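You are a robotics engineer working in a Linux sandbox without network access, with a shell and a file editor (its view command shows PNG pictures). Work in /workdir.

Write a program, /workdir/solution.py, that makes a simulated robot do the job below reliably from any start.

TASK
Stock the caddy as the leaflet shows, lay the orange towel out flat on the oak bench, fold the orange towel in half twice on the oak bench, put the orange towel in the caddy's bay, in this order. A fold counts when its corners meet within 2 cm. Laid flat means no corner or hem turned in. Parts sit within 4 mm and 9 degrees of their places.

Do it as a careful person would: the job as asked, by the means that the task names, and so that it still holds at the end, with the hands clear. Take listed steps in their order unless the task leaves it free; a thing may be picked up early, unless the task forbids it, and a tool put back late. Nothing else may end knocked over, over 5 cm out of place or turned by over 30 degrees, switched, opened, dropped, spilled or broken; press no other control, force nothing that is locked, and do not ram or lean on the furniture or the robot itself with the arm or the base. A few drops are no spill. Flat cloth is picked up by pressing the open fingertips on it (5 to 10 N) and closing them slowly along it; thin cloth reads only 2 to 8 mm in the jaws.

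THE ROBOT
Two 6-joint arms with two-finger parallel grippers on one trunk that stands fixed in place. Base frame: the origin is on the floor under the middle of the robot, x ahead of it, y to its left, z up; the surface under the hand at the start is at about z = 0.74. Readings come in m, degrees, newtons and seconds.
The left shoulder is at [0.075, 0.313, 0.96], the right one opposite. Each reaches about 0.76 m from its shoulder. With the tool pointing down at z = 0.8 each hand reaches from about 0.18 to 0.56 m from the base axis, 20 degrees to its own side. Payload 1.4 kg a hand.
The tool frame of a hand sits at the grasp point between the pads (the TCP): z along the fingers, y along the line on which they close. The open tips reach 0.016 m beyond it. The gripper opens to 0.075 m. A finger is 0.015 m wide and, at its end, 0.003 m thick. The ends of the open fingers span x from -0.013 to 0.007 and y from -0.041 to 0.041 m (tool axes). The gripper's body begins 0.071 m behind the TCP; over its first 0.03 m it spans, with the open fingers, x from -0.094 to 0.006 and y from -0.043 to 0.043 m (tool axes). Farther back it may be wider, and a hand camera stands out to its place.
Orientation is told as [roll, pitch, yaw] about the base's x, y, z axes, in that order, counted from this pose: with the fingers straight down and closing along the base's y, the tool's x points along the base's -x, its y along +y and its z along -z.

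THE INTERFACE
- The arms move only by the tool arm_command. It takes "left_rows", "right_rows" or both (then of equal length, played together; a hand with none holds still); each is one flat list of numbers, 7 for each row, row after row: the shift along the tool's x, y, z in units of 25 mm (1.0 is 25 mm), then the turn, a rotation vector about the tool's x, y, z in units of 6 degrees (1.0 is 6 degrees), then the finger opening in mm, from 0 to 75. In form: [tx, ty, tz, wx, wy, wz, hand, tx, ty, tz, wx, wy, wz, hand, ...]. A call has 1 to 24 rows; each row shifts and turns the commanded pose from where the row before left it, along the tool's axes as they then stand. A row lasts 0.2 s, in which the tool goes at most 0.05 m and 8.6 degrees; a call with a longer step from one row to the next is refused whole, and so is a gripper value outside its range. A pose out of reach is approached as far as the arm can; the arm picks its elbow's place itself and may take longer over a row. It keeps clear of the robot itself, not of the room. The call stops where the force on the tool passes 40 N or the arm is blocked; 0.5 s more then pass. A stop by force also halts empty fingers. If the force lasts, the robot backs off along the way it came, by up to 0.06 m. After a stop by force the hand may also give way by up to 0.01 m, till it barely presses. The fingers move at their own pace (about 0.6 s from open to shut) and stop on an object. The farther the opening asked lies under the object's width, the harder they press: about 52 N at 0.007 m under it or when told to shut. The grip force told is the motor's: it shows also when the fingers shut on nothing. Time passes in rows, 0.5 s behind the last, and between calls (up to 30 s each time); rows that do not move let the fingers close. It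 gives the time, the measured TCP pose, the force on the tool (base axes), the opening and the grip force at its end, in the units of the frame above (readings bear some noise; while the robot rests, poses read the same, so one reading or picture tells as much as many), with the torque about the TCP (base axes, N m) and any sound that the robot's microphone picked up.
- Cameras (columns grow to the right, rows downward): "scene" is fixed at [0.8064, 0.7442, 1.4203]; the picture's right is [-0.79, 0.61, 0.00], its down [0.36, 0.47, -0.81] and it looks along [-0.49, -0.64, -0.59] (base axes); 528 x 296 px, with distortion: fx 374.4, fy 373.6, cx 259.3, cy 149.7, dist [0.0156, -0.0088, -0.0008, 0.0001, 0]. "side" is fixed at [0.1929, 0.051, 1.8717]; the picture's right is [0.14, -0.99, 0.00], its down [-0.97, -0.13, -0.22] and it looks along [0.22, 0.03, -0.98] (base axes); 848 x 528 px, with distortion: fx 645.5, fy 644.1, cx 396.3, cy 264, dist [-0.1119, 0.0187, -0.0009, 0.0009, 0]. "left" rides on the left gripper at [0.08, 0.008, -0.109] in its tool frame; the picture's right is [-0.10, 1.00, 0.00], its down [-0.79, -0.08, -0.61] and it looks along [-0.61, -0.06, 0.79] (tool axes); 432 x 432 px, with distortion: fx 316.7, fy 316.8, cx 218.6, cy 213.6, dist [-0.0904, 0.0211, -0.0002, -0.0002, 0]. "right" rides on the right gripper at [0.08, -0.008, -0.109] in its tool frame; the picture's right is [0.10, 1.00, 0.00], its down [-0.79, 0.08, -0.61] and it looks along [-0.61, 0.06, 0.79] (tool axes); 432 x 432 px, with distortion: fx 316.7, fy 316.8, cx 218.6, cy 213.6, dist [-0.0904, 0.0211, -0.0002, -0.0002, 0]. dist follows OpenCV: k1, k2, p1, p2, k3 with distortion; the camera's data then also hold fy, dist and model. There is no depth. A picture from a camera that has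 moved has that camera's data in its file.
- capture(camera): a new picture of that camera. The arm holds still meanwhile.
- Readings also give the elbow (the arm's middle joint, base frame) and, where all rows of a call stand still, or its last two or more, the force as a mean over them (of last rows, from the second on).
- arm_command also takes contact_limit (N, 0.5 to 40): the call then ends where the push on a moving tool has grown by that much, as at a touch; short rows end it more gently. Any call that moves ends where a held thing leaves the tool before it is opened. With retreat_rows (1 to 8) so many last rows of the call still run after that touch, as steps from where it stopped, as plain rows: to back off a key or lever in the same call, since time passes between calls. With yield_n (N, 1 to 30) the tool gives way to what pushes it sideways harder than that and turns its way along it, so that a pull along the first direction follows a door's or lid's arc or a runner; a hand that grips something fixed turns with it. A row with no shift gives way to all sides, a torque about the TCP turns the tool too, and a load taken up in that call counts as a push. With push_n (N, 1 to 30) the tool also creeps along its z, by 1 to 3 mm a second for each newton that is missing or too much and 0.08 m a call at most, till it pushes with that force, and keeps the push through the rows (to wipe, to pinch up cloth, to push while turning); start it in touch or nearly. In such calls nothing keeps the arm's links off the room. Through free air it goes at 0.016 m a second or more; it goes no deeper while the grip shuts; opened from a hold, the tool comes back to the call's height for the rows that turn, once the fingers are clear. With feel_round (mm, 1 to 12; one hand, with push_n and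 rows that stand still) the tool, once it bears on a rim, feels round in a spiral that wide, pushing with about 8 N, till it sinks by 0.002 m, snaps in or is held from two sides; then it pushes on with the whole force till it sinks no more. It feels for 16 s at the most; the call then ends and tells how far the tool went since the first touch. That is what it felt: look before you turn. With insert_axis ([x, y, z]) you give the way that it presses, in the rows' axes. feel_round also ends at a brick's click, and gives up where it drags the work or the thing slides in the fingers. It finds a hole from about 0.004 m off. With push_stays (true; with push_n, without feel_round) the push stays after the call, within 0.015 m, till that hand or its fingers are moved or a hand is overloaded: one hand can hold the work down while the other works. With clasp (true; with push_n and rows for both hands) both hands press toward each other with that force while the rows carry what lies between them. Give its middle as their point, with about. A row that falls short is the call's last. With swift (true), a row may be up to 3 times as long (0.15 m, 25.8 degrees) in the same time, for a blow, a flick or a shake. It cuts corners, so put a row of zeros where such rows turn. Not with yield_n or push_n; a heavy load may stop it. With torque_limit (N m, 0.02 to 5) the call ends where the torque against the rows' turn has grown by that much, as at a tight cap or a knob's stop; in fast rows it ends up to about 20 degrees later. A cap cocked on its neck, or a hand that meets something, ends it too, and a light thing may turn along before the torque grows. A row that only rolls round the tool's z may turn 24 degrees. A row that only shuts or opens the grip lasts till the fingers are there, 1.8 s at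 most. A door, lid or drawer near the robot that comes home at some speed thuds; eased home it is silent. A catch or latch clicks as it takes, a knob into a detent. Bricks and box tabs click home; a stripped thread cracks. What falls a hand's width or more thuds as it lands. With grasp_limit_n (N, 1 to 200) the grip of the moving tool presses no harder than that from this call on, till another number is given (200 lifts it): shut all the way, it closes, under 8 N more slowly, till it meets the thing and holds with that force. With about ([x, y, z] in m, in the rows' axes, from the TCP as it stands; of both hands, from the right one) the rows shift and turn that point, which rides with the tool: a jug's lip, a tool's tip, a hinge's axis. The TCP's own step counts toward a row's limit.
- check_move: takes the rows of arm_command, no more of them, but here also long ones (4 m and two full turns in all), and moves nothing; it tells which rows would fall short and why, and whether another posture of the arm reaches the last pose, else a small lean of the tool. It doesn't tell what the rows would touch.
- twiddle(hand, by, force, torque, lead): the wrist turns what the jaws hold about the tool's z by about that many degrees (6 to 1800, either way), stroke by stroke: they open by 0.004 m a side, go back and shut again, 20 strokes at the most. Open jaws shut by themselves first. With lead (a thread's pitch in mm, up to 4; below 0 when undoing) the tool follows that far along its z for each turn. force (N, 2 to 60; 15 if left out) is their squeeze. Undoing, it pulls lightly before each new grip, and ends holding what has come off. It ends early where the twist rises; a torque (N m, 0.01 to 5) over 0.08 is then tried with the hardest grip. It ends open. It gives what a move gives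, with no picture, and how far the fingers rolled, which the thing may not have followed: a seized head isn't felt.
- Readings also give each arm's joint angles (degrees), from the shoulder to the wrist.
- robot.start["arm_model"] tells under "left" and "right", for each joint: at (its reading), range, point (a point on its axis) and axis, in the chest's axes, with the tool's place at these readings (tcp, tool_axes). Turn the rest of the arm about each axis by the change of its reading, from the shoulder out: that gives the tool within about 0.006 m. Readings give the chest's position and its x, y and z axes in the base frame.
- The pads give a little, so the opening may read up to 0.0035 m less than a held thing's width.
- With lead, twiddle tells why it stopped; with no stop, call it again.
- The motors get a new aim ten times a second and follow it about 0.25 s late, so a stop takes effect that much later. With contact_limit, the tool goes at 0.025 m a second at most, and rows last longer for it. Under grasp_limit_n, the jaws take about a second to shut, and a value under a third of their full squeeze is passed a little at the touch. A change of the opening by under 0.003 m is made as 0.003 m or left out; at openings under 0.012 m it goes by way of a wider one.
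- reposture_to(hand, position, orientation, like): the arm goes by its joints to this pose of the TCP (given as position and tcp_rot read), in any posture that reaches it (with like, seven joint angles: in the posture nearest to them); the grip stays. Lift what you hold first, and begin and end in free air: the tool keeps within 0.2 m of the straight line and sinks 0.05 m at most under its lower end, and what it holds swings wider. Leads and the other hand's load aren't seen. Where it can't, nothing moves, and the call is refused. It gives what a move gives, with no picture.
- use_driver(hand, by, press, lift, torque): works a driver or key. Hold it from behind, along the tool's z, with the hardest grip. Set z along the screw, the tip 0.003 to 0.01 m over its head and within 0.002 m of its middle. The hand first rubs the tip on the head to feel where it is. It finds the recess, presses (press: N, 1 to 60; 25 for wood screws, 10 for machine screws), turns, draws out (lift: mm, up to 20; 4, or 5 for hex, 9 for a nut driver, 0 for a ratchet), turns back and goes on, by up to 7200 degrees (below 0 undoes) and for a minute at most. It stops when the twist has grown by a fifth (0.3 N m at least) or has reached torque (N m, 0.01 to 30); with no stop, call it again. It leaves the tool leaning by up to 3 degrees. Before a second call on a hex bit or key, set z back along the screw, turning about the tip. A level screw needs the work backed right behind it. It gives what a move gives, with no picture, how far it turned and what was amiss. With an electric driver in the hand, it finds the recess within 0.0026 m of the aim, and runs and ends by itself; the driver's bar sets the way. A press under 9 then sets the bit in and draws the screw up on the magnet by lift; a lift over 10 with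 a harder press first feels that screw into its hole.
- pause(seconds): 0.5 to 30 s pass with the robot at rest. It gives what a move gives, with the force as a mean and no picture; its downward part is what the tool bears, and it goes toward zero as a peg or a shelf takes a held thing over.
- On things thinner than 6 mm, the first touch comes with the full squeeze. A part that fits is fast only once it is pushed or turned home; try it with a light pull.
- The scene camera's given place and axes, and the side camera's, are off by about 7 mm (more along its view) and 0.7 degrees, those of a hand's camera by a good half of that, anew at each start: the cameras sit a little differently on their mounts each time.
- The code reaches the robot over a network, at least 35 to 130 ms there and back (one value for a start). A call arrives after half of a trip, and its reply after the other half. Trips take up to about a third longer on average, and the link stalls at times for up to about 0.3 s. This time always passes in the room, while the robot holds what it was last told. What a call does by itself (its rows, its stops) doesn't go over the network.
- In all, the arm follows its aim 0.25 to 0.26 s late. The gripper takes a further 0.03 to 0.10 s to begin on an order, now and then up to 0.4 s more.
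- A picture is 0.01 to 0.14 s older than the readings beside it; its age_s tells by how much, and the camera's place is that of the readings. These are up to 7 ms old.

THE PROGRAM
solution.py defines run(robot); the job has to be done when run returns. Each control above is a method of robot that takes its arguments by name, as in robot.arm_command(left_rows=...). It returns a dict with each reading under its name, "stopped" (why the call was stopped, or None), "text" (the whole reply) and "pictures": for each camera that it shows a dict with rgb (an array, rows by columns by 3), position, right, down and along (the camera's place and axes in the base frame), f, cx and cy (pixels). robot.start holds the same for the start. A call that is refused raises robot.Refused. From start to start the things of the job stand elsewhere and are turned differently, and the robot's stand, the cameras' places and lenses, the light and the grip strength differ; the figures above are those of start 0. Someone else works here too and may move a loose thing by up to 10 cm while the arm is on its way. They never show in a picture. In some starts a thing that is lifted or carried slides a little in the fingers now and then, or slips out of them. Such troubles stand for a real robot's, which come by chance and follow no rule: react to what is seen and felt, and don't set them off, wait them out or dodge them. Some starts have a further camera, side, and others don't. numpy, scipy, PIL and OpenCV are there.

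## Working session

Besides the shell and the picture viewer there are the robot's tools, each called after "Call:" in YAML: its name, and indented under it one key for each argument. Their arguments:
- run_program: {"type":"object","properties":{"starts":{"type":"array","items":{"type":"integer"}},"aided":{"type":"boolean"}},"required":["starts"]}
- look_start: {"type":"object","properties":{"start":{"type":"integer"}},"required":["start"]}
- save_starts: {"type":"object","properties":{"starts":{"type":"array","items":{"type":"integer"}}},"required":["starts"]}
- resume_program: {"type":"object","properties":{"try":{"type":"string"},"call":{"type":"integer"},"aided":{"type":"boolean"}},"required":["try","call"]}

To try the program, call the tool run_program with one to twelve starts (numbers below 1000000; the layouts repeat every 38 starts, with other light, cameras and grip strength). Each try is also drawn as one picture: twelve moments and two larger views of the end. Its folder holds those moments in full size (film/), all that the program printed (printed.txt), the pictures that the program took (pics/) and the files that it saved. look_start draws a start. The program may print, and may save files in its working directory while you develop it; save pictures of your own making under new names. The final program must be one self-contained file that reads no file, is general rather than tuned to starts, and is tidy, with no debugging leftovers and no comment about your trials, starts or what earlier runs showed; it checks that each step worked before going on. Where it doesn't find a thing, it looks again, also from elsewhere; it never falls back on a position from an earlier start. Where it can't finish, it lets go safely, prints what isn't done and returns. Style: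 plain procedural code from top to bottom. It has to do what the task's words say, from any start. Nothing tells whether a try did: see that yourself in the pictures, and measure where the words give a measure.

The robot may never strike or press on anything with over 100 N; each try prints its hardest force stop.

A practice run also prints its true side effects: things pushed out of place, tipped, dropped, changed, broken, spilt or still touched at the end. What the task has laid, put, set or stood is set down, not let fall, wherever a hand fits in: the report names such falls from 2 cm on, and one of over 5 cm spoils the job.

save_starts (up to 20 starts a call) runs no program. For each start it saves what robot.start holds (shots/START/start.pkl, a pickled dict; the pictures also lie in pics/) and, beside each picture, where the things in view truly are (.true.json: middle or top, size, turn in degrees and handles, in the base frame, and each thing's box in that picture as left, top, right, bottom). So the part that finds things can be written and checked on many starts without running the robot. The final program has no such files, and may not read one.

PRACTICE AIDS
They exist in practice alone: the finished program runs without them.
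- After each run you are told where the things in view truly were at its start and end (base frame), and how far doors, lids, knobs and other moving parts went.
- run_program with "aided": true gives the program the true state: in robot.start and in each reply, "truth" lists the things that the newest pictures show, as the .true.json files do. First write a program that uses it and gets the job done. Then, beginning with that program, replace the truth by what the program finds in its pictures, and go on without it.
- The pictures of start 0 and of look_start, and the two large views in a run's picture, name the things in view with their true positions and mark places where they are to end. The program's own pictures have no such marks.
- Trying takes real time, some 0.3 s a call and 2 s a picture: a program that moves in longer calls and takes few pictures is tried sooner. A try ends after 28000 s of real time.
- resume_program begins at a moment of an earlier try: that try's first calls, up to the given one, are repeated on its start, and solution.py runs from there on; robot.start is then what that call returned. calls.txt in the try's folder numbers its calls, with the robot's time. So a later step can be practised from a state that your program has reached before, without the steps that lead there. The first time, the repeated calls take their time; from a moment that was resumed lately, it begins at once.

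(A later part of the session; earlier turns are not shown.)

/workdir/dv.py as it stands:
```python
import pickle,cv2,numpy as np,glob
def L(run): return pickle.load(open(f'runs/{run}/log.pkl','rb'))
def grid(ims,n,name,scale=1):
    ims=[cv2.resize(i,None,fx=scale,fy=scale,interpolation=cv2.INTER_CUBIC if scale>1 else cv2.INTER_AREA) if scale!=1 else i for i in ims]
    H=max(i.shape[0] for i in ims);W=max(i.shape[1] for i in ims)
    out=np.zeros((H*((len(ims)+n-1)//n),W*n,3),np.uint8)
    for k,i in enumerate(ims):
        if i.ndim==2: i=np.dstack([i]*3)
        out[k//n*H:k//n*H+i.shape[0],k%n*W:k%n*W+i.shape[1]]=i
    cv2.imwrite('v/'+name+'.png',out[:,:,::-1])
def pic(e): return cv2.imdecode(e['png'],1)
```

```bash
cd /workdir && cat t23.py; grep -n "VARIANT\|TOWEL\|CORNERS\|PACKET" runs/044_start360/log.txt | sed -n 8,30p | cut -c1-260; grep -n "VARIANT\|TOWEL\|CORNERS\|PACKET" runs/044_start354/log.txt | sed -n 6,26p | cut -c1-260; ls src_0* -d
```

```text
from dv import *
import sys
# run:k for hand views, run:tag:cam for snaps
ims=[]
for a in sys.argv[3:]:
    p=a.split(':'); D=L(p[0])
    if len(p)==2: im=pic(D['log'][int(p[1])])
    else:
        im=cv2.imdecode([s for s in D['snaps'] if s[0]==p[1] and s[1]==p[2]][int(p[3]) if len(p)>3 else 0][2],1)
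        if p[2]=='side': im=im[60:492,210:642]
        else: im=cv2.resize(im[20:296,110:386],(432,432),interpolation=cv2.INTER_CUBIC)
    ims.append(im)
grid(ims,int(sys.argv[1]),'a',float(sys.argv[2]))
294:324 #31 TOWEL seen [[280, 208, 743], [275, -110, 743], [554, -125, 743], [595, 184, 747]] 0.98 0.764 
343:372 #31 TOWEL pinched [[287, 210, 743], [271, -107, 743], [551, -78, 743], [584, 155, 743]] 0.93 0.767 
356:382 #31 TOWEL taut [[194, 194, 803], [233, -113, 817], [257, -60, 1061], [255, 173, 1064]] 0.17 1.096 
388:416 #35 TOWEL seen [[280, 209, 743], [281, -107, 743], [596, -112, 743], [593, 201, 746]] 1.0 0.747 
466:482 #39 TOWEL down [[285, 207, 743], [281, -108, 743], [301, -97, 765], [326, 138, 754]] 0.51 0.769 
490:515 #43 TOWEL seen [[285, 207, 743], [281, -108, 743], [284, -111, 749], [279, 198, 749]] 0.51 0.755 
495:518 #44 CORNERS right 0.752 7 [[285.3, -114.4], [284.8, -115.4], [284.8, -115.4], [280.4, -109.9], [279.3, -115.9]] [-0.009, -1.0, 0.0] true[[285, 207, 743], [281, -108, 743], [284, -111, 749], [279, 198, 749]]
500:524 #45 CORNERS left 0.752 14 [[278.6, 200.3], [285.7, 209.8], [277.6, 200.3], [286.7, 210.3], [282.1, 203.8]] [-1.0, 0.001, 0.0] true[[285, 207, 743], [281, -108, 743], [284, -111, 749], [279, 198, 749]]
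545:558 #47 TOWEL down [[290, -31, 767], [276, -97, 743], [279, -99, 749], [285, -35, 787]] 0.27 0.794 
564:580 #51 TOWEL seen [[280, -93, 768], [276, -97, 743], [279, -99, 748], [277, -108, 758]] 0.28 0.768 
569:583 #52 CORNERS right 0.764 20 [[279.2, -92.8], [277.8, -112.9], [277.8, -112.9], [276.8, -111.9], [274.8, -112.6]] [-0.019, -1.0, 0.0] true[[280, -93, 768], [276, -97, 743], [279, -99, 748], [277, -108, 758]]
570:583 #52 PACKET 20.1 [array([ 275.2, -100.6])] True
572:583 #52 VARIANT A
593:608 #52 TOWEL 3pinched [[284, -36, 809], [307, -103, 746], [294, -94, 779], [296, -99, 788]] 0.21 0.812 
595:612 #52 TOWEL 3up [[287, 16, 939], [303, -78, 897], [289, -62, 923], [290, -67, 931]] 0.1 0.955 
602:626 #52 TOWEL 3down [[399, -77, 803], [468, -30, 743], [462, -51, 779], [465, -47, 786]] 0.2 0.817 
606:630 #52 TOWEL end [[467, -69, 765], [483, -61, 743], [485, -56, 748], [489, -61, 757]] 0.26 0.767 
623:652 #56 TOWEL seen [[467, -69, 765], [483, -61, 743], [485, -56, 748], [489, -61, 757]] 0.26 0.767 
628:656 #57 CORNERS right 0.764 20 [[467.9, -68.6], [487.3, -64.4], [487.3, -64.4], [486.6, -65.5], [491.7, -67.3]] [0.991, 0.135, 0.0] true[[467, -69, 765], [483, -61, 743], [485, -56, 748], [489, -61, 757]]
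629:656 #57 PACKET 19.9 [] True
631:656 #57 VARIANT B
653:681 #57 TOWEL 3pinched [[434, -63, 808], [475, -28, 753], [469, -42, 777], [476, -44, 784]] 0.2 0.81 
655:685 #57 TOWEL 3up [[384, -78, 946], [436, -47, 901], [427, -57, 920], [431, -58, 934]] 0.09 0.949 
192:216 #25 TOWEL taut [[603, 159, 1057], [624, -65, 1040], [632, -85, 826], [655, 211, 844]] 0.15 1.096 
224:250 #29 TOWEL seen [[298, 207, 743], [278, -107, 747], [597, -107, 743], [588, 210, 749]] 0.99 0.76 
296:304 #33 TOWEL down [[276, 197, 743], [284, -110, 748], [304, -94, 766], [309, 169, 768]] 0.51 0.769 
320:336 #37 TOWEL seen [[276, 199, 743], [284, -111, 744], [291, -108, 750], [286, 191, 750]] 0.52 0.76 
325:339 #38 CORNERS right 0.752 10 [[291.9, -108.0], [283.5, -113.0], [283.5, -113.0], [282.5, -112.1], [288.2, -116.5]] [0.036, -0.999, 0.0] true[[276, 199, 743], [284, -111, 744], [291, -108, 750], [286, 191, 750]]
330:344 #39 CORNERS left 0.752 15 [[287.0, 191.3], [276.1, 201.8], [274.6, 200.3], [277.0, 202.4], [276.7, 196.8]] [-0.999, -0.042, 0.0] true[[276, 199, 743], [284, -111, 744], [291, -108, 750], [286, 191, 750]]
370:373 #41 TOWEL down [[290, -46, 765], [285, -112, 746], [292, -111, 751], [294, -56, 779]] 0.27 0.796 
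389:395 #45 TOWEL seen [[279, -102, 765], [284, -111, 744], [291, -111, 750], [290, -122, 761]] 0.27 0.777 
394:398 #46 CORNERS right 0.764 27 [[278.7, -100.1], [289.8, -123.9], [290.3, -124.3], [289.3, -123.4], [282.3, -122.7]] [0.026, -1.0, 0.0] true[[279, -102, 765], [284, -111, 744], [291, -111, 750], [290, -122, 761]]
395:398 #46 PACKET 26.9 [array([ 284.6, -112.3])] True
397:398 #46 VARIANT A
422:426 #46 TOWEL 3pinched [[294, -66, 810], [333, -114, 762], [326, -105, 782], [323, -112, 787]] 0.21 0.813 
424:429 #46 TOWEL 3up [[279, 4, 945], [304, -82, 912], [300, -69, 931], [299, -76, 937]] 0.09 0.957 
431:441 #46 TOWEL 3down [[313, -13, 809], [351, -81, 775], [342, -66, 791], [342, -73, 797]] 0.19 0.819 
435:445 #46 TOWEL end [[311, -84, 766], [323, -105, 743], [330, -107, 749], [324, -110, 754]] 0.27 0.777 
452:464 #50 TOWEL seen [[311, -84, 766], [323, -105, 743], [330, -107, 749], [324, -110, 754]] 0.27 0.777 
457:467 #51 CORNERS right 0.764 33 [[311.2, -81.5], [323.0, -112.7], [323.0, -112.7], [321.4, -111.3], [315.4, -110.5]] [0.025, -1.0, 0.0] true[[311, -84, 766], [323, -105, 743], [330, -107, 749], [324, -110, 754]]
458:467 #51 PACKET 33.3 [] True
460:467 #51 VARIANT B
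482:492 #51 TOWEL 3pinched [[320, -50, 811], [349, -99, 763], [348, -93, 780], [340, -101, 787]] 0.21 0.813 
484:496 #51 TOWEL 3up [[308, 5, 943], [334, -60, 914], [337, -51, 932], [329, -58, 939]] 0.1 0.955 
src_033
src_034
src_035
src_038
src_041
src_042
src_043
src_044
```

```bash
cd /workdir && python t23.py 4 0.9 044_start360:51 044_start360:3pinched:scene:0 044_start360:3up:scene:0 044_start360:3down:scene:0 044_start360:56 044_start354:45 044_start354:3pinched:scene:0 044_start354:3up:scene:0 044_start354:3down:scene:0 044_start354:50 044_start354:55 044_start354:60; grep -n -i "trim" *.py src_0*/towel.py | cut -c1-160 | head -30
```

```text
e2.py:274:sub(D,"CAP = 2100; VAR = dict(stroke=0.0, trims=0)","CAP = 2500; VAR = dict(forced=0)")
e3.py:17:sub(F,"    trim(c,k-.01*ways[0]+.02*UP,k,lie,BENCH_Z,.002); part('')\n","")
e3.py:18:sub(F,"    trim(c,k-.01*ways[0]+.02*UP,k,lie,CADDY_FLOOR,.002); part('')\n","")
t55.py:4:SL=[];OUT=[];VAR=dict(stroke=0.03,trims=0)
t55.py:18:    if a[0]=='trim': OUT.append(' trim '+'/'.join('%d'%round(p[0]) for p in a[-1]))
t56.py:24:        elif w[2]=='trim': stage=6
t75.py:8:        if w[2] in('pair','fold1','fold2','stow','shove','draw','open','tray','unfold','trim'): st=w[2]
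t78.py:6:        s=f.split('/')[1]; log_=load(s); trims=0
t78.py:9:            if len(w)>4 and w[2]=='fold2': trims=0
t78.py:10:            if len(w)>4 and w[2]=='trim': trims+=1
t78.py:11:            if len(w)>4 and w[2]=='fold1': trims=0
t78.py:12:            if len(w)>4 and w[2]=='CORNERS' and trims<1:
t82.py:10:        elif w[2] in('fold1','fold2','trim','draw'): st=None
src_041/towel.py:816:def trim(cloth, top, under, lie, floor, step):
src_041/towel.py:823:    log('trim', step, round(how['beyond'], 4), how['stroke'], (top[:2] * 1000).round(1), (under[:2] * 1000).round(1), (lie[:2] * 1000).roun
```

View /workdir/v/a.png

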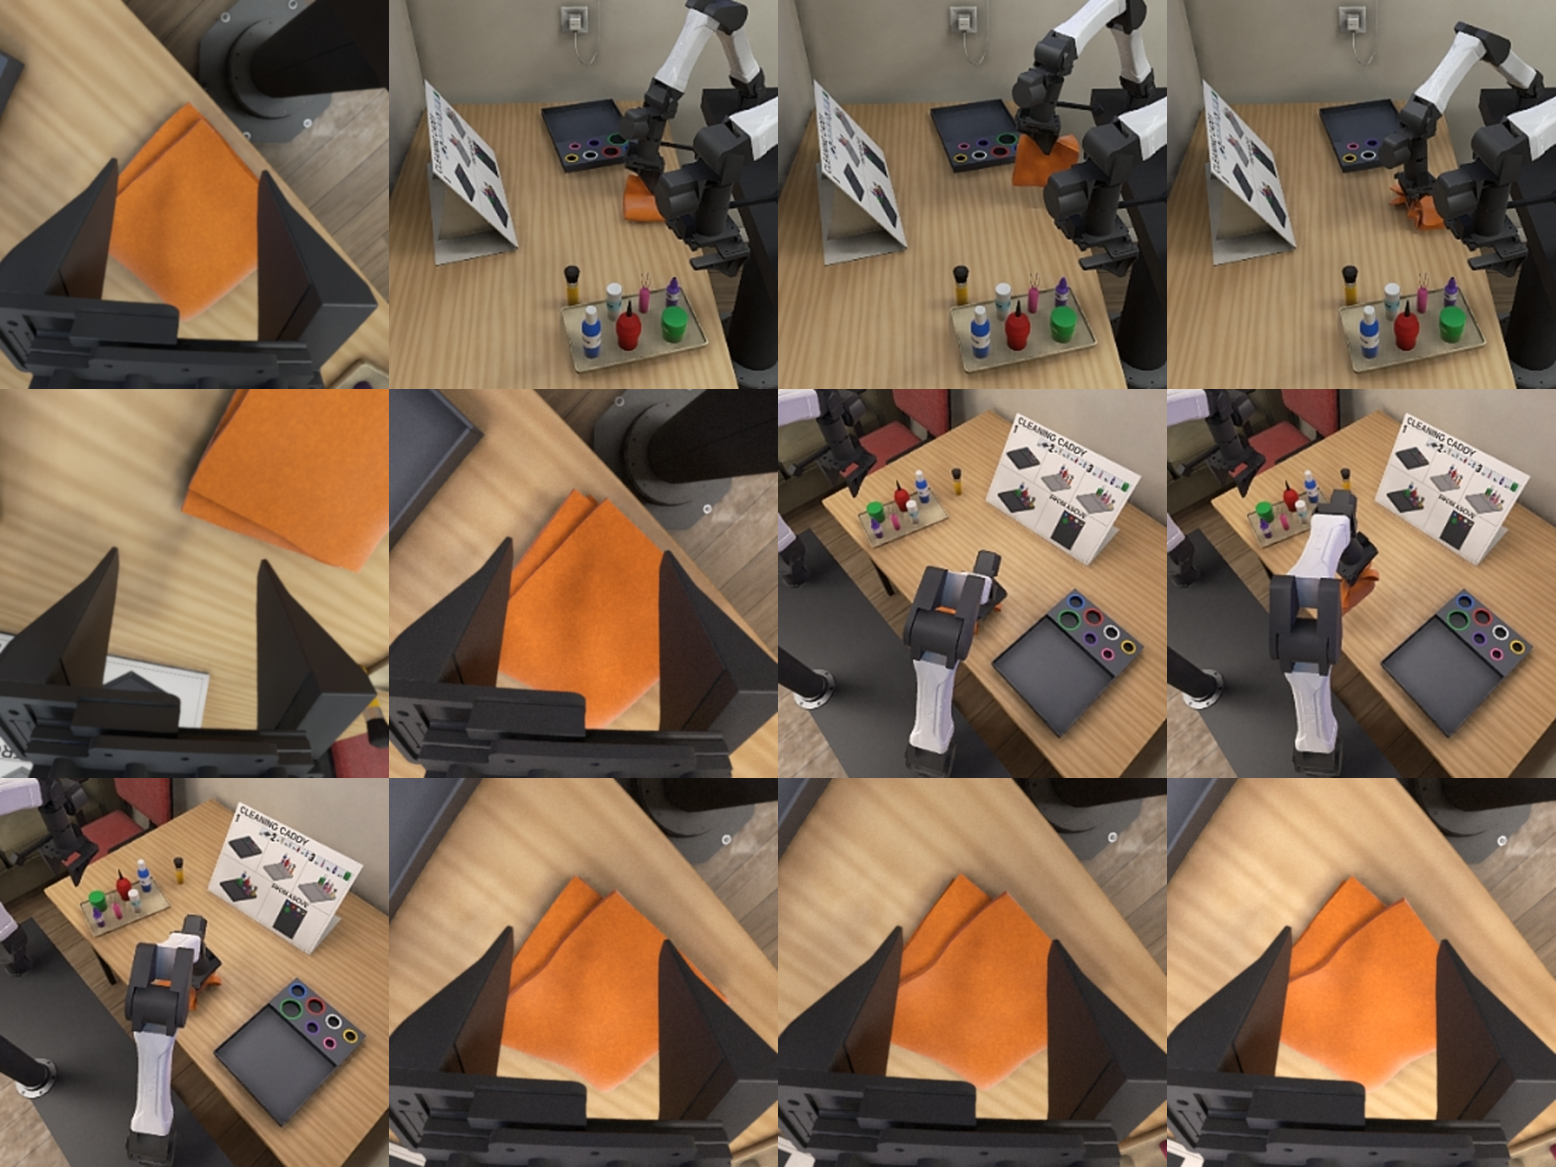

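```bash
cd /workdir && sed -n 800,850p src_041/towel.py; grep -n "trim" src_041/job.py src_042/*.py | cut -c1-200; for f in runs/04[012]_start*/log.txt; do grep -B3 -A60 " trim " $f | grep " trim \|TOWEL seen\|TOWEL end\|TOWEL trim\|PINCH FAILED\|closed" | cut -c1-170 | sed "s|^|${f:5:12} |"; done | head -50
```

```text
        ends = [(0.06 * (30 - lean), met + mirrored(hold[:3] - taken, way) + 0.025 * UP, hold[3], leaning(hold[3], way, lean)) for lean in (30, 15, 0)]
        plans.append((min(merit, hold_options(hand, ends, 10, LOW_TILTS)[0][0]) + (hand == "left"), hand, hold))
    log('fold2', how['opening'], [(round(p[0], 1), p[1], p[2].round(3)) for p in plans])  #dev
    _, hand, hold = max(plans, key=lambda plan: plan[0])
    park(OTHER[hand])
    holds = pinch_hem({hand: hold}, way, how)
    if not holds:
        return None
    log('holds', holds); snap('2pinched', ('scene',))  #dev
    note_towel(cloth["middle"] + SIDE / 4 * way, way, (SIDE / 4, SIDE / 4))
    state["hems"], outer[2] = way, BENCH_Z + PLY
    end = lower + mirrored(holds[hand][:3] - upper, way) - 0.003 * way
    moved = lay_hem(holds, {hand: np.append(end[:2], holds[hand][2] + 4 * PLY)}, way, how, ARC, {hand: edges_at(outer, way, near, True)})
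    return moved and (outer + moved[hand] - 0.002 * (way + near), lower - outer + mirrored(upper - corners["left"][0], way) - 0.012 * way + 0.002 * (way + near))


def trim(cloth, top, under, lie, floor, step):
    """One hand takes the upper half of the twice folded towel by its hems and lays it so that its top corner lies that far from the corner under it.

    The outer fingertip passes over the lower half, by so much lower than the inner one. Gives what the jaws read and where the corner under it lies."""
    corner, (way, near) = corner_of(cloth, state["hems"])
    how = dict(PINCHES[2], opening=0.06, push=10, beyond=min(0.004, (top - corner) @ way + 0.016), level=floor + 0.0125 - step, step=step, least=0.0056, stroke=VAR['stroke'])
    plans = [(merit, hand, hold) for hand in OTHER for merit, hold in edge_options(hand, cloth, corner - np.outer((0.042, 0.06, 0.078), near), way, (0, -12, 12), how)[:1]]
    log('trim', step, round(how['beyond'], 4), how['stroke'], (top[:2] * 1000).round(1), (under[:2] * 1000).round(1), (lie[:2] * 1000).round(1), [(round(p[0], 1), p[1], p[2].round(3)) for p in plans])  #dev
    merit, hand, hold = max(plans, key=lambda plan: plan[0])
    if merit < -4:
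        return None, under
    park(OTHER[hand])
    holds = pinch({hand: hold}, how["opening"], how["push"], -way, THINNEST)
    width = width_now(hand) if holds else 0.0
    log('holds', holds, width); snap('tpinched', ('scene',))  #dev
    if not how["least"] < width < 0.0113:
        if holds:
            release({hand: way}, how["opening"])
        return width, under
    holds[hand][2], under = floor + 0.025, np.append(under[:2], floor + PLY)
    end = holds[hand][:3] + (under + lie - top) * [1, 1, 0]
    moved = lay_hem(holds, {hand: end}, way, how, HOP, {hand: edges_at(under + 0.002 * (way + near), way, near, True)})
    return width, under + (moved[hand] if moved else 0)


# ---------------------------------------------------------------- stowing
# The folded towel is pinched across the side where its four hems lie, so that none of them can slide. It hangs from there,
# is carried over the supplies and led down a ramp into the bay, so that its last fold lands first.

HANGING = 0.16
RAMP = ((0.0, 0.19), (-0.08, 0.17), (-0.085, 0.135), (-0.04, 0.085), (0.005, 0.04), (0.02, 0.024))


def bay_middle():
    caddy = state["things"]["caddy"]
src_041/job.py:53:    """Looks at the twice folded towel, and trims its upper half till all four corners lie within so much. Gives it as it is then seen, or None."""
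src_041/job.py:66:        width, under = trim(cloth, corners[0], corner_of(cloth, state["hems"])[0] if under is None else under, lie, floor, step)
041_start190 1146 #138 trim 0.002 0.004 0.0 [268.8 -68.4] [243.1 -52.8] [2.1 5.2] [(4.4, 'left', array([ 0.283, -0.041,  0.752,  6.014,  0.   ,  1.91 ])), (5.0, 'right', array([  0.29
041_start190 1169 #139 closed right [ 9.6 20.5 -0.3 -0.9 -0.7  2.1] [0.3, -2.0, 11.8] 0.0094 scoop 0 stops so far: 5
041_start190 1211 #147 trim 0.002 -0.0055 0.0 [215.2   0.8] [233.8 -45. ] [2.1 5.2] [(4.8, 'left', array([  0.257,  -0.003,   0.752, -21.434, -12.   ,   1.91 ])), (5.1, 'right', array
041_start190 1234 #148 closed right [ 4.5 17.7  0.5 -0.1 -0.5  2.5] [-3.0, -5.3, 10.7] 0.0087 scoop 0 stops so far: 5
041_start190 1271 #155 TOWEL seen [[208, -21, 743], [225, 2, 748], [239, -7, 748], [215, 3, 786]] 0.27 0.793 
041_start190 1274 #156 trim 0.002 0.004 0.0 [250.7 -27.1] [209.1 -21. ] [2.1 5.2] [(4.4, 'left', array([  0.256,  -0.005,   0.752, -22.395,  -6.   ,   1.91 ])), (4.9, 'right', array([
041_start190 1296 #157 closed right [ 8.7 22.  -0.6  1.1  0.3  1.2] [-1.4, -3.5, 11.4] 0.0108 scoop 0 stops so far: 5
041_start190 1334 #164 TOWEL seen [[169, 1, 724], [178, 6, 738], [181, -4, 748], [165, 21, 762]] 0.28 0.78 
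041_start190 1338 #165 trim 0.002 -0.003 0.0 [189.9  24.6] [199.6 -21.9] [2.1 5.2] [(2.8, 'left', array([  0.242,   0.001,   0.752, -24.944, -12.   ,   1.91 ])), (2.8, 'right', array(
041_start190 1364 #166 closed left [11.9 14.1  0.6  1.2  0.7 -1.5] [-0.8, -4.1, 7.7] 0.0147 scoop 0 stops so far: 5
041_start190 1386 #170 TOWEL seen [[172, 0, 722], [182, 1, 738], [184, -9, 753], [167, 20, 762]] 0.27 0.786 
041_start190 1390 #171 trim -0.002 -0.0144 0.0 [193.9  29.7] [199.6 -21.9] [2.1 5.2] [(3.7, 'left', array([  0.244,   0.016,   0.754, -35.622, -12.   ,  -1.91 ])), (4.2, 'right', arra
041_start190 1415 #172 closed right [ 9.7 17.2 -0.8  1.1  0.5  2.1] [-0.7, -3.4, 11.1] 0.0099 scoop 0 stops so far: 5
041_start190 2102 #238 trim 0.002 -0.01 0.0 [268.8 -34.1] [271.8 -53.4] [-0.3  7.4] [(5.9, 'left', array([ 0.311, -0.02 ,  0.752, -1.128, 12.   ,  1.91 ])), (5.9, 'right', array([ 0.3
041_start190 2130 #239 closed left [ 2.4 15.4  2.  -1.1  0.7 -2.5] [0.4, -4.2, 10.8] 0.0161 scoop 0 stops so far: 5
041_start193 1688 #202 trim 0.002 -0.0061 0.0 [250.1 -82.7] [ 219.9 -100.7] [4.3 8. ] [(5.1, 'left', array([  0.256,  -0.069,   0.752,  -3.075, -12.   ,   1.91 ])), (5.1, 'right', arr
041_start193 1715 #203 closed left [ 2.3 15.8  2.2  0.7  1.7 -2.2] [-1.4, -3.8, 8.4] 0.0148 scoop 0 
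041_start193 1736 #207 TOWEL seen [[214, -88, 764], [225, -100, 743], [223, -105, 750], [213, -105, 756]] 0.24 0.781 
041_start193 1740 #208 trim -0.002 0.0009 0.0 [214.5 -86. ] [ 219.9 -100.7] [4.3 8. ] [(5.1, 'left', array([  0.256,  -0.074,   0.754,  -5.255, -12.   ,  -1.91 ])), (5.1, 'right', arr
041_start193 1768 #209 closed left [ 5.8 22.3 -2.5  0.1  1.1 -0.8] [-0.6, -3.7, 9.3] 0.0118 scoop 0 
041_start193 1789 #213 TOWEL seen [[215, -88, 761], [223, -100, 743], [219, -110, 747], [213, -108, 752]] 0.27 0.769 
041_start193 1793 #214 trim -0.006 -0.0102 0.0 [257.3 -84.5] [ 219.9 -100.7] [4.3 8. ] [(5.2, 'left', array([ 0.261, -0.071,  0.756, -4.157, -6.   , -5.73 ])), (5.2, 'right', array([ 
041_start193 1817 #215 closed left [ 4.7 23.1 -0.1 -0.1  1.4 -1.4] [0.3, -3.6, 8.4] 0.0152 scoop 0 
041_start193 1838 #219 TOWEL seen [[223, -87, 768], [230, -98, 743], [227, -109, 746], [221, -105, 753]] 0.25 0.781 
041_start193 1841 #220 trim -0.01 0.003 0.0 [223.7 -85.2] [ 219.9 -100.7] [4.3 8. ] [(5.4, 'left', array([ 0.265, -0.073,  0.758, -0.029, -6.   , -9.549])), (5.4, 'right', array([ 0.2
041_start193 1866 #221 closed left [ 2.2 22.7 -3.5 -0.1  0.6 -0.9] [-1.3, -2.3, 6.6] 0.0141 scoop 0 
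041_start193 1888 #225 TOWEL seen [[224, -83, 763], [226, -95, 743], [222, -106, 746], [222, -104, 753]] 0.26 0.772 
041_start193 1891 #226 trim -0.014 -0.0018 0.0 [226.1 -81.8] [ 219.9 -100.7] [4.3 8. ] [(5.4, 'left', array([  0.264,  -0.069,   0.76 ,  -0.951,  -6.   , -13.369])), (5.4, 'right', ar
041_start193 1918 #227 closed left [ 1.9 25.8 -4.5 -1.3  1.3  0.2] [0.0, -3.7, 7.7] 0.0086 scoop 0 
041_start203 1022 #132 trim 0.002 -0.0014 0.0 [ 255.2 -109.5] [ 248.7 -115.3] [-1.3  6. ] [(5.6, 'left', array([ 0.287, -0.091,  0.752,  1.687,  0.   ,  1.91 ])), (5.6, 'right', array
041_start203 1051 #133 closed left [ 4.  15.8  2.2  0.3  1.8 -3. ] [0.1, -3.7, 8.3] 0.0078 scoop 0 
041_start203 1080 #141 trim 0.002 -0.0045 0.0 [ 248.7 -104.4] [ 248.8 -130.2] [-1.3  6. ] [(5.6, 'left', array([ 0.287, -0.085,  0.752,  3.883,  0.   ,  1.91 ])), (5.6, 'right', array
041_start203 1114 #142 closed left [ 3.1 19.7  0.  -0.3  1.1 -1.9] [-0.4, -3.9, 9.1] 0.0078 scoop 0 
041_start203 1144 #150 trim 0.002 0.004 0.03 [ 254.5 -132.3] [ 251.2 -142.4] [-1.3  6. ] [(5.8, 'left', array([ 0.289, -0.111,  0.752,  6.396,  6.   ,  1.91 ])), (5.8, 'right', array(
041_start203 1180 #151 closed left [-2.2 18.8 -0.7 -1.2  0.4 -1.2] [-0.8, -3.7, 8.9] 0.0074 scoop 0 
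041_start203 1216 #159 trim 0.002 0.003 0.0 [ 243.4 -137. ] [ 249.3 -145. ] [-1.3  6. ] [(5.7, 'left', array([   0.285,   -0.12 ,    0.752, -174.038,    6.   ,   -1.91 ])), (5.6, 'rig
041_start203 1250 #160 closed left [-1.4 15.2 -0.4 -0.3 -0.8  2.9] [-0.5, -3.2, 8.5] 0.0087 scoop 0 
041_start203 1281 #168 trim 0.002 0.0021 0.0 [ 244.2 -128.3] [ 249.6 -145.9] [-1.3  6. ] [(5.6, 'left', array([   0.284,   -0.111,    0.752, -174.936,    0.   ,   -1.91 ])), (5.6, 'ri
041_start203 1313 #169 closed left [ 0.8 18.6  0.6 -0.1 -0.4  2.2] [2.0, -2.9, 8.6] 0.0087 scoop 0 
041_start203 1938 #231 trim 0.002 -0.0085 0.0 [234.5 -81.2] [228.3 -87.3] [5.6 7.5] [(5.4, 'left', array([ 0.269, -0.065,  0.752,  1.474, -6.   ,  1.91 ])), (5.4, 'right', array([ 0.2
041_start203 1965 #232 closed left [ 5.8 14.7  0.6  0.2  1.7 -2.7] [-0.1, -3.6, 8.7] 0.0143 scoop 0 
041_start203 1986 #236 TOWEL seen [[241, -90, 761], [241, -110, 759], [236, -99, 749], [237, -98, 744]] 0.27 0.771 
041_start203 1989 #237 trim -0.002 -0.0068 0.0 [241.6 -87.5] [228.3 -87.3] [5.6 7.5] [(5.4, 'left', array([ 0.276, -0.07 ,  0.754,  5.643, -6.   , -1.91 ])), (5.4, 'right', array([ 0.
041_start203 2015 #238 closed left [ 3.2 17.8 -1.9 -0.6  1.3 -1.3] [-0.8, -3.9, 8.3] 0.0156 scoop 0 
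041_start203 2036 #242 TOWEL seen [[243, -89, 761], [243, -111, 758], [237, -98, 749], [238, -99, 743]] 0.27 0.771 
041_start203 2039 #243 trim -0.006 -0.0084 0.0 [242.7 -86.6] [228.3 -87.3] [5.6 7.5] [(5.4, 'left', array([ 0.276, -0.068,  0.756,  6.243, -6.   , -5.73 ])), (5.4, 'right', array([ 0.
041_start203 2068 #244 closed left [ 0.9 19.2 -2.2 -2.   1.6 -1.8] [0.0, -2.4, 7.8] 0.0116 scoop 0 
041_start203 2098 #252 trim -0.006 -0.0165 0.0 [245.  -50.4] [237.5 -98.6] [5.6 7.5] [(5.4, 'left', array([ 0.271, -0.04 ,  0.756,  1.915, -6.   , -5.73 ])), (5.4, 'right', array([ 0.
041_start203 2125 #253 closed left [ 7.4 20.8 -2.2 -0.4  2.1 -1.6] [0.2, -4.4, 6.5] 0.0116 scoop 0 
041_start206 1442 #166 trim 0.002 -0.0184 0.0 [204.4 -45.5] [198.4 -65.5] [4.8 9.8] [(4.5, 'left', array([  0.254,  -0.04 ,   0.752, -22.693, -12.   ,   1.91 ])), (4.5, 'right', array
```

```bash
cd /workdir && grep -n -A22 "^def stow(" src_042/towel.py | cut -c1-220; grep -n -A3 "^PINCHES" src_042/towel.py | cut -c1-220; grep -n "^RAMP\|^SCOOPS\|^STOW" src_042/towel.py; diff <(sed -n '/^def closed_to/,/^def has_cloth/p' src_042/towel.py) <(sed -n '/^def closed_to/,/^def has_cloth/p' src/towel.py); for r in 042_start237 042_start230 044_start354 044_start360; do echo $r; awk '/ stow /{n++; buf=""} {buf=buf"\n"$0} /TOWEL 3pinched/{print buf; exit}' runs/$r/log.txt | grep -v "travel" | cut -c1-200 | tail -12; done
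```

```text
920:def stow(cloth, misses):
921-    """The right hand carries the twice folded towel into the caddy's bay. False if it doesn't catch all the layers."""
922-    (hold, *lifted), ramp, outward, way = plan_stowing(cloth)
923-    least = PINCHES[2]["least"]
924-    park("left")
925-    if not pinch_hem({"right": hold}, -outward, dict(PINCHES[4], least=PINCHES[4]["least"] - 0.002 * max(0, misses - 1))):
926-        return False
927-    snap('3pinched', ('scene',))  #dev
928-    done = carry([{"right": step} for step in lifted], least)
929-    snap('3up', ('scene',))  #dev
930-    done = done and carry(over_supplies(lifted[-1], ramp[0]) + [{"right": ramp[0]}], least, 0.02)
931-    if done and carry([{"right": step} for step in ramp[1:]], least, 0.01):
932-        snap('3down', ('scene',))  #dev
933-        release({"right": way}, PINCHES[4]["opening"])
934-        note_towel(bay_middle(), way, (SIDE / 4, SIDE / 4))
935-        state["hems"] = way
936-    else:
937-        put_down(["right"])
938-    return True
939-
940-
941-def see_stowed():
942-    """The towel as the right hand sees it in the bay, or None."""
717:PINCHES = {1: {"opening": 0.048, "push": 7, "beyond": 0.005, "level": BENCH_Z, "step": 0.0035, "scoop": 0, "least": THINNEST},
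718-           2: {"opening": 0.054, "push": 12, "beyond": 0.006, "level": BENCH_Z, "step": 0.0075, "scoop": 0, "least": 0.0035},
719-           4: {"opening": 0.074, "push": 12, "beyond": 0.008, "level": BENCH_Z, "step": 0.013, "scoop": 32, "least": 0.0135}}
720-
857:RAMP = ((0.0, 0.19), (-0.08, 0.17), (-0.085, 0.135), (-0.04, 0.085), (0.005, 0.04), (0.02, 0.024))
9c9
< def scoop_for(hand, hold, opening, inward, most):
---
> def scoop_for(hand, hold, opening, push, inward, most):
11c11
<     return next((scoop for scoop in range(most, 15, -8) if ease(hand, closed_to(0.014, hold, opening, inward, scoop), 0.025) > 0), 0)
---
>     return next((scoop for scoop in range(most, 15, -8) if ease(hand, closed_to(0.014, hold, opening, inward, scoop), 0.025, push) > 0), 0)
15,16c15,16
<     """Closes the fingers slowly along the cloth; those on the inward side, if there is one, stay where they are."""
<     for _ in range(3):
---
>     """Closes the fingers slowly along the cloth; those on the inward side, if there is one, stay where they are. False if they don't get shut."""
>     for part in (1.0, 1.0, 0.8, 0.6):
19c19
<             scoop = scoop_for(hand, hold, opening, inward, most)
---
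>             scoop = scoop_for(hand, hold, opening, force, inward, most * (part > 0.9))
22,23c22,24
<         if not (rub(ways, force, 0.0) or set_grip(holds, 0.0)):
<             break
---
>         if not (rub(ways, part * force, 0.0) or set_grip(holds, 0.0)):
>             for hand in holds: log('closed', hand, np.round((hold_now(hand) - holds[hand]) * [1000, 1000, 1000, 1, 1, 1], 1), state['reply'][hand + '_contact_force'], width_now(hand), 'scoop', scoop, part, extra())  #dev
>             return True
27,28c28,30
<             press(hand, TIP, force)
<     for hand in holds: log('closed', hand, np.round((hold_now(hand) - holds[hand]) * [1000, 1000, 1000, 1, 1, 1], 1), state['reply'][hand + '_contact_force'], width_now(hand), 'scoop', scoop, extra())  #dev
---
>             press(hand, TIP, part * force)
>     log('NOT SHUT')  #dev
>     return False
042_start237
1114 #139 nudge r [-0.   0.  -1.6] [-0.3  0.   3.2] 
1115 #139 nudge r [ 0.2  0.1 -0.5] [-3.3 -1.4  6. ] 
1116 #139 nudge r [-0.2  0.1 -0.1] [-0.8  0.   4.3] 
1117 #139 nudge r [-3.1 -0.5 -2.7] [ 0.8  1.1 13.4] 
1118 #139 nudge r [-0.4 -0.1 -0.1] [-1.1  0.3 14.1] 
1118 #139 pressed right [-3.6  0.4 -2.1  0.5 -1.4 -1.1] [-1.1, 0.3, 14.1] stops so far: 1, the hardest at 45 N
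1122 #139 move r 20 t [ 0.3822 -0.1141  0.7647] [56.9 13.7 49.5] 14.5 stopped in row 17 (right hand): the force on the tool passed its limit at 42 N (the readings are from after the stop); the command
1124 #139 nudge r [-9.5 -3.9 -8.4] [ 1.3 -0.2 15.3] 
1126 #139 move r 6 t [ 0.3746 -0.1147  0.7563] [54.2 31.4 37.3] 14.5  stops so far: 2, the hardest at 45 N
1127 #139 closed right [-0.6  8.2 -5.3 -2.1 -2.3 15.2] [-1.0, -6.2, 21.1] 0.0145 scoop 32 stops so far: 2, the hardest at 45 N
1129 #139 move r 7  [ 0.3797 -0.1084  0.7719] [ 4.3  2.1 -1. ] 13.5  stops so far: 2, the hardest at 45 N
1129 #139 TOWEL 3pinched [[314, -103, 803], [319, -131, 750], [323, -123, 768], [312, -122, 775]] 0.21 0.81 
042_start230
1436 #160 nudge r [-0.1  0.  -3.5] [-0.1 -0.7  2.1] 
1437 #160 nudge r [-0.3  0.3 -2. ] [ 0.1 -0.3  3. ] 
1438 #160 nudge r [-0.   0.3 -0.4] [-0.9 -1.   5.3] 
1439 #160 nudge r [ 0.5 -1.1 -0.1] [ 0.4 -0.1  2.9] 
1440 #160 nudge r [-0.1 -2.  -0.2] [ 0.4  2.7 15.3] 
1440 #160 pressed right [ 3.1 -1.1  0.5  0.2  1.7  0.1] [0.4, 2.7, 15.3] stops so far: 3, the hardest at 40 N
1442 #160 move r 20 t [ 0.3539 -0.1226  0.7646] [22.4 -6.9 35.3] 34.7 stopped in row 11 (right hand): the force on the tool passed its limit at 40 N (the readings are from after the stop); the command
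1444 #160 nudge r [ 0.3 -3.3 -3.6] [-1.1 -0.7 16.8] 
1446 #160 move r 10 t [ 0.356  -0.1224  0.7597] [23.6 13.5 27.2] 15.8  stops so far: 4, the hardest at 40 N
1447 #160 closed right [ 5.9  0.1 -2.2 -1.7  2.4 13. ] [-3.1, -6.5, 19.2] 0.0158 scoop 32 stops so far: 4, the hardest at 40 N
1449 #160 move r 6  [ 0.359  -0.1174  0.7733] [2.2 1.2 0.4] 14.9  stops so far: 4, the hardest at 40 N
1449 #160 TOWEL 3pinched [[309, -158, 776], [298, -164, 762], [297, -160, 758], [293, -150, 798]] 0.21 0.81 
044_start354
413 #46 nudge r [-0.1 -0.3  0.1] [0.7 0.  3.1] 
414 #46 nudge r [-1.7 -1.2 -1.7] [ 1.   0.1 11.6] 
415 #46 nudge r [ 0.1 -0.2 -0.2] [-0.6  0.2 12.5] 
415 #46 pressed right [ 0.9  0.8 -1.3 -0.2 -0.6 -0.4] [-0.6, 0.2, 12.5] 
418 #46 move r 20 t [ 0.3614 -0.0811  0.7651] [34.5 10.  40.5] 38.1 stopped in row 10 (right hand): the force on the tool passed its limit at 40 N (the readings are from after the stop); the commanded
419 #46 nudge r [-1.7 -3.6 -4.7] [ 1.8 -0.5 13.6] 
420 #46 move r 11 t [ 0.3649 -0.0801  0.7664] [37.4 20.9 39.2] 22.3 stopped in row 5 (right hand): the force on the tool passed its limit at 40 N (the readings are from after the stop); the commanded 
422 #46 nudge r [-3.6 -6.2 -6.9] [ 0.5  0.6 12. ] 
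424 #46 move r 7 t [ 0.3677 -0.0763  0.7634] [32.2 23.1 29.1] 13.3  stops so far: 2, the hardest at 40 N
425 #46 closed right [ 8.8 18.2  1.7 -2.  -0.  14.9] [-1.3, -2.9, 16.1] 0.0133 scoop 0 0.8 stops so far: 2, the hardest at 40 N
426 #46 move r 5  [ 0.3723 -0.065   0.7754] [4.5 7.1 2.4] 12.7  stops so far: 2, the hardest at 40 N
426 #46 TOWEL 3pinched [[294, -66, 810], [333, -114, 762], [326, -105, 782], [323, -112, 787]] 0.21 0.813 
044_start360
595 #52 nudge r [ 0.3  0.8 -2.5] [-0.9 -1.6  3.7] 
596 #52 nudge r [ 0.2  0.4 -0.9] [-0.1 -2.1  5.6] 
597 #52 nudge r [ 0.1 -0.6  0.3] [1.5 0.6 4.3] 
598 #52 nudge r [-0.9 -1.  -1.5] [ 2.2  3.  12.1] 
599 #52 nudge r [-0.5 -0.2 -0.2] [ 0.6  1.4 11.5] 
599 #52 pressed right [ 0.2 -0.2 -0.8  0.1 -0.3 -0.6] [0.6, 1.4, 11.5] 
603 #52 move r 20 t [ 0.3551 -0.0737  0.7655] [30.5 12.6 39.1] 24.9 stopped in row 13 (right hand): the force on the tool passed its limit at 40 N (the readings are from after the stop); the commanded
604 #52 nudge r [-2.2 -3.1 -5.8] [ 0.6  0.8 12.1] 
606 #52 move r 7 t [ 0.3531 -0.0698  0.7632] [28.8 26.9 31.7] 14.7  stops so far: 1, the hardest at 40 N
607 #52 closed right [-1.9 18.4  1.4 -1.9 -2.3 12.8] [-2.2, -5.3, 19.4] 0.0147 scoop 32 1.0 stops so far: 1, the hardest at 40 N
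608 #52 move r 5  [ 0.354  -0.0581  0.7762] [1.3 8.  3.3] 13.3  stops so far: 1, the hardest at 40 N
608 #52 TOWEL 3pinched [[284, -36, 809], [307, -103, 746], [294, -94, 779], [296, -99, 788]] 0.21 0.812 
```

```bash
cd /workdir && for d in src_033 src_034 src_035 src_038 src_041 src_042; do echo $d; grep -n -A8 "^def hem_options\|^def plan_stow" $d/towel.py | grep -i "0\.0[0-9]" | cut -c1-250; done; grep -l "TOWEL 3up" runs/0[0-3]*/log.txt runs/04[01]*/log.txt | tr '\n' ' '; python t85.py 0 2>/dev/null | head; cat t85.py | head -30
```

```text
src_033
598-    for merit, hold in {round(hold[3]): (merit, hold) for merit, hold in edge_options("right", [fold.mean(0)], outward, 4, (0,), 0.004)[::-1]}.values():
src_034
693-        lifted = [shifted(hold, height * UP - back * outward) * [1, 1, 1, 1, 1, 0] for back, height in ((0.03, 0.08), (0.05, 0.17))]
src_035
735-    points = hems[0] + np.outer((VAR['near'], 0.078), unit(hems[1] - hems[0]))
769-        lifted = [shifted(hold, height * UP - back * outward) * [1, 1, 1, 1, 1, 0] for back, height in ((0.03, 0.08), (0.05, 0.17))]
src_038
774-    points = hems[0] + np.outer((VAR['near'], 0.078), unit(hems[1] - hems[0]))
808-        lifted = [shifted(hold, height * UP - back * outward) * [1, 1, 1, 1, 1, 0] for back, height in ((0.03, 0.08), (0.05, 0.17))]
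src_041
857-    return edge_options("right", cloth, [corner - 0.078 * near], outward, (0,), PINCHES[4]), outward
862-    start, shift = np.array([*cloth["middle"][:2], BENCH_Z + PINCHES[4]["step"]]), 0.09 * heading(90)
889-        lifted = [shifted(hold, height * UP - back * outward) * [1, 1, 1, 1, 1, 0] for back, height in ((0.03, 0.08), (0.05, 0.17))]
src_042
868-    return edge_options("right", cloth, [corner - 0.078 * near], outward, (0,), PINCHES[4]), outward
873-    start, shift = np.array([*cloth["middle"][:2], BENCH_Z + PINCHES[4]["step"]]), 0.09 * heading(90)
900-        lifted = [shifted(hold, height * UP - back * outward) * [1, 1, 1, 1, 1, 0] for back, height in ((0.03, 0.08), (0.05, 0.17))]
runs/021_start12/log.txt runs/031_start12/log.txt runs/033_start43/log.txt runs/033_start48/log.txt runs/033_start50/log.txt runs/034_start78/log.txt runs/034_start79/log.txt runs/034_start84/log.txt runs/034_start89/log.txt runs/034_start90/log.txt runs/034_start96/log.txt runs/034_start98/log.txt runs/035_start129/log.txt runs/035_start130/log.txt runs/035_start132/log.txt runs/035_start133/log.txt runs/035_start137/log.txt runs/035_start138/log.txt runs/035_start151/log.txt runs/038_start152/log.txt runs/038_start172/log.txt runs/038_start174/log.txt runs/038_start176/log.txt import sys,re,glob,json,numpy as np
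np.set_printoptions(suppress=True,linewidth=200)
def C(l): return np.array(json.loads(re.search(r'\[\[.*?\]\]',l).group(0)))
for run in sys.argv[1:]:
  for f in sorted(glob.glob('runs/%s_start*/log.txt'%run)):
    st=None; last=None; w2=None
    for l in open(f):
        w=l.split()
        if len(w)<3: continue
        if w[2]=='fold2': st='f2'
        elif w[2]=='stow' and l.count('[')>=3:
            st='stow'; before=last; ws=[]
            v=re.findall(r'\[(.*?)\]',l); hold=np.array(v[0].split(),float); way=np.array(v[1].split(),float); end=np.array(v[2].split(),float); mid=[]
        elif w[2]=='move' and st=='f2' and w[5]=='t': w2=re.findall(r'\] ([\d.]+)',l)[-1] if float(re.findall(r'\] ([\d.]+)',l)[-1])<20 else w2
        elif w[2]=='move' and st=='stow':
            x=float(re.findall(r'\] (-?[\d.]+)',l)[-1])
            if x<32: ws.append(x)
        elif w[2]=='PINCH' and st=='stow': mid.append('X')
        elif w[2]=='TOWEL' and w[3] in('seen','end'):
            last=C(l)
            if st=='stow':
                turn=0 if mid else np.radians(end[3]-hold[3])
                R=np.array([[np.cos(turn),np.sin(turn)],[-np.sin(turn),np.cos(turn)]])
                o=np.argsort(before[:,2]); b=before[o,:2]; a=last[o,:2]@R.T
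                S=lambda c:np.linalg.norm(c[:,None]-c[None],axis=2).max()
                b=b-b.mean(0); a=a-a.mean(0)
                print(f[5:8],f[14:17].strip('/l'),''.join(mid) or ' ','yaw%4d'%hold[3],'w2',w2,'%2d>%3d'%(S(b),S(a)),'dx',(a-b)[:,0].round().astype(int),'dy',(a-b)[:,1].round().astype(int),'y0',b[:,1].round().astype(int),'z',last[o,2]-740,ws[:9])
            st=None
```

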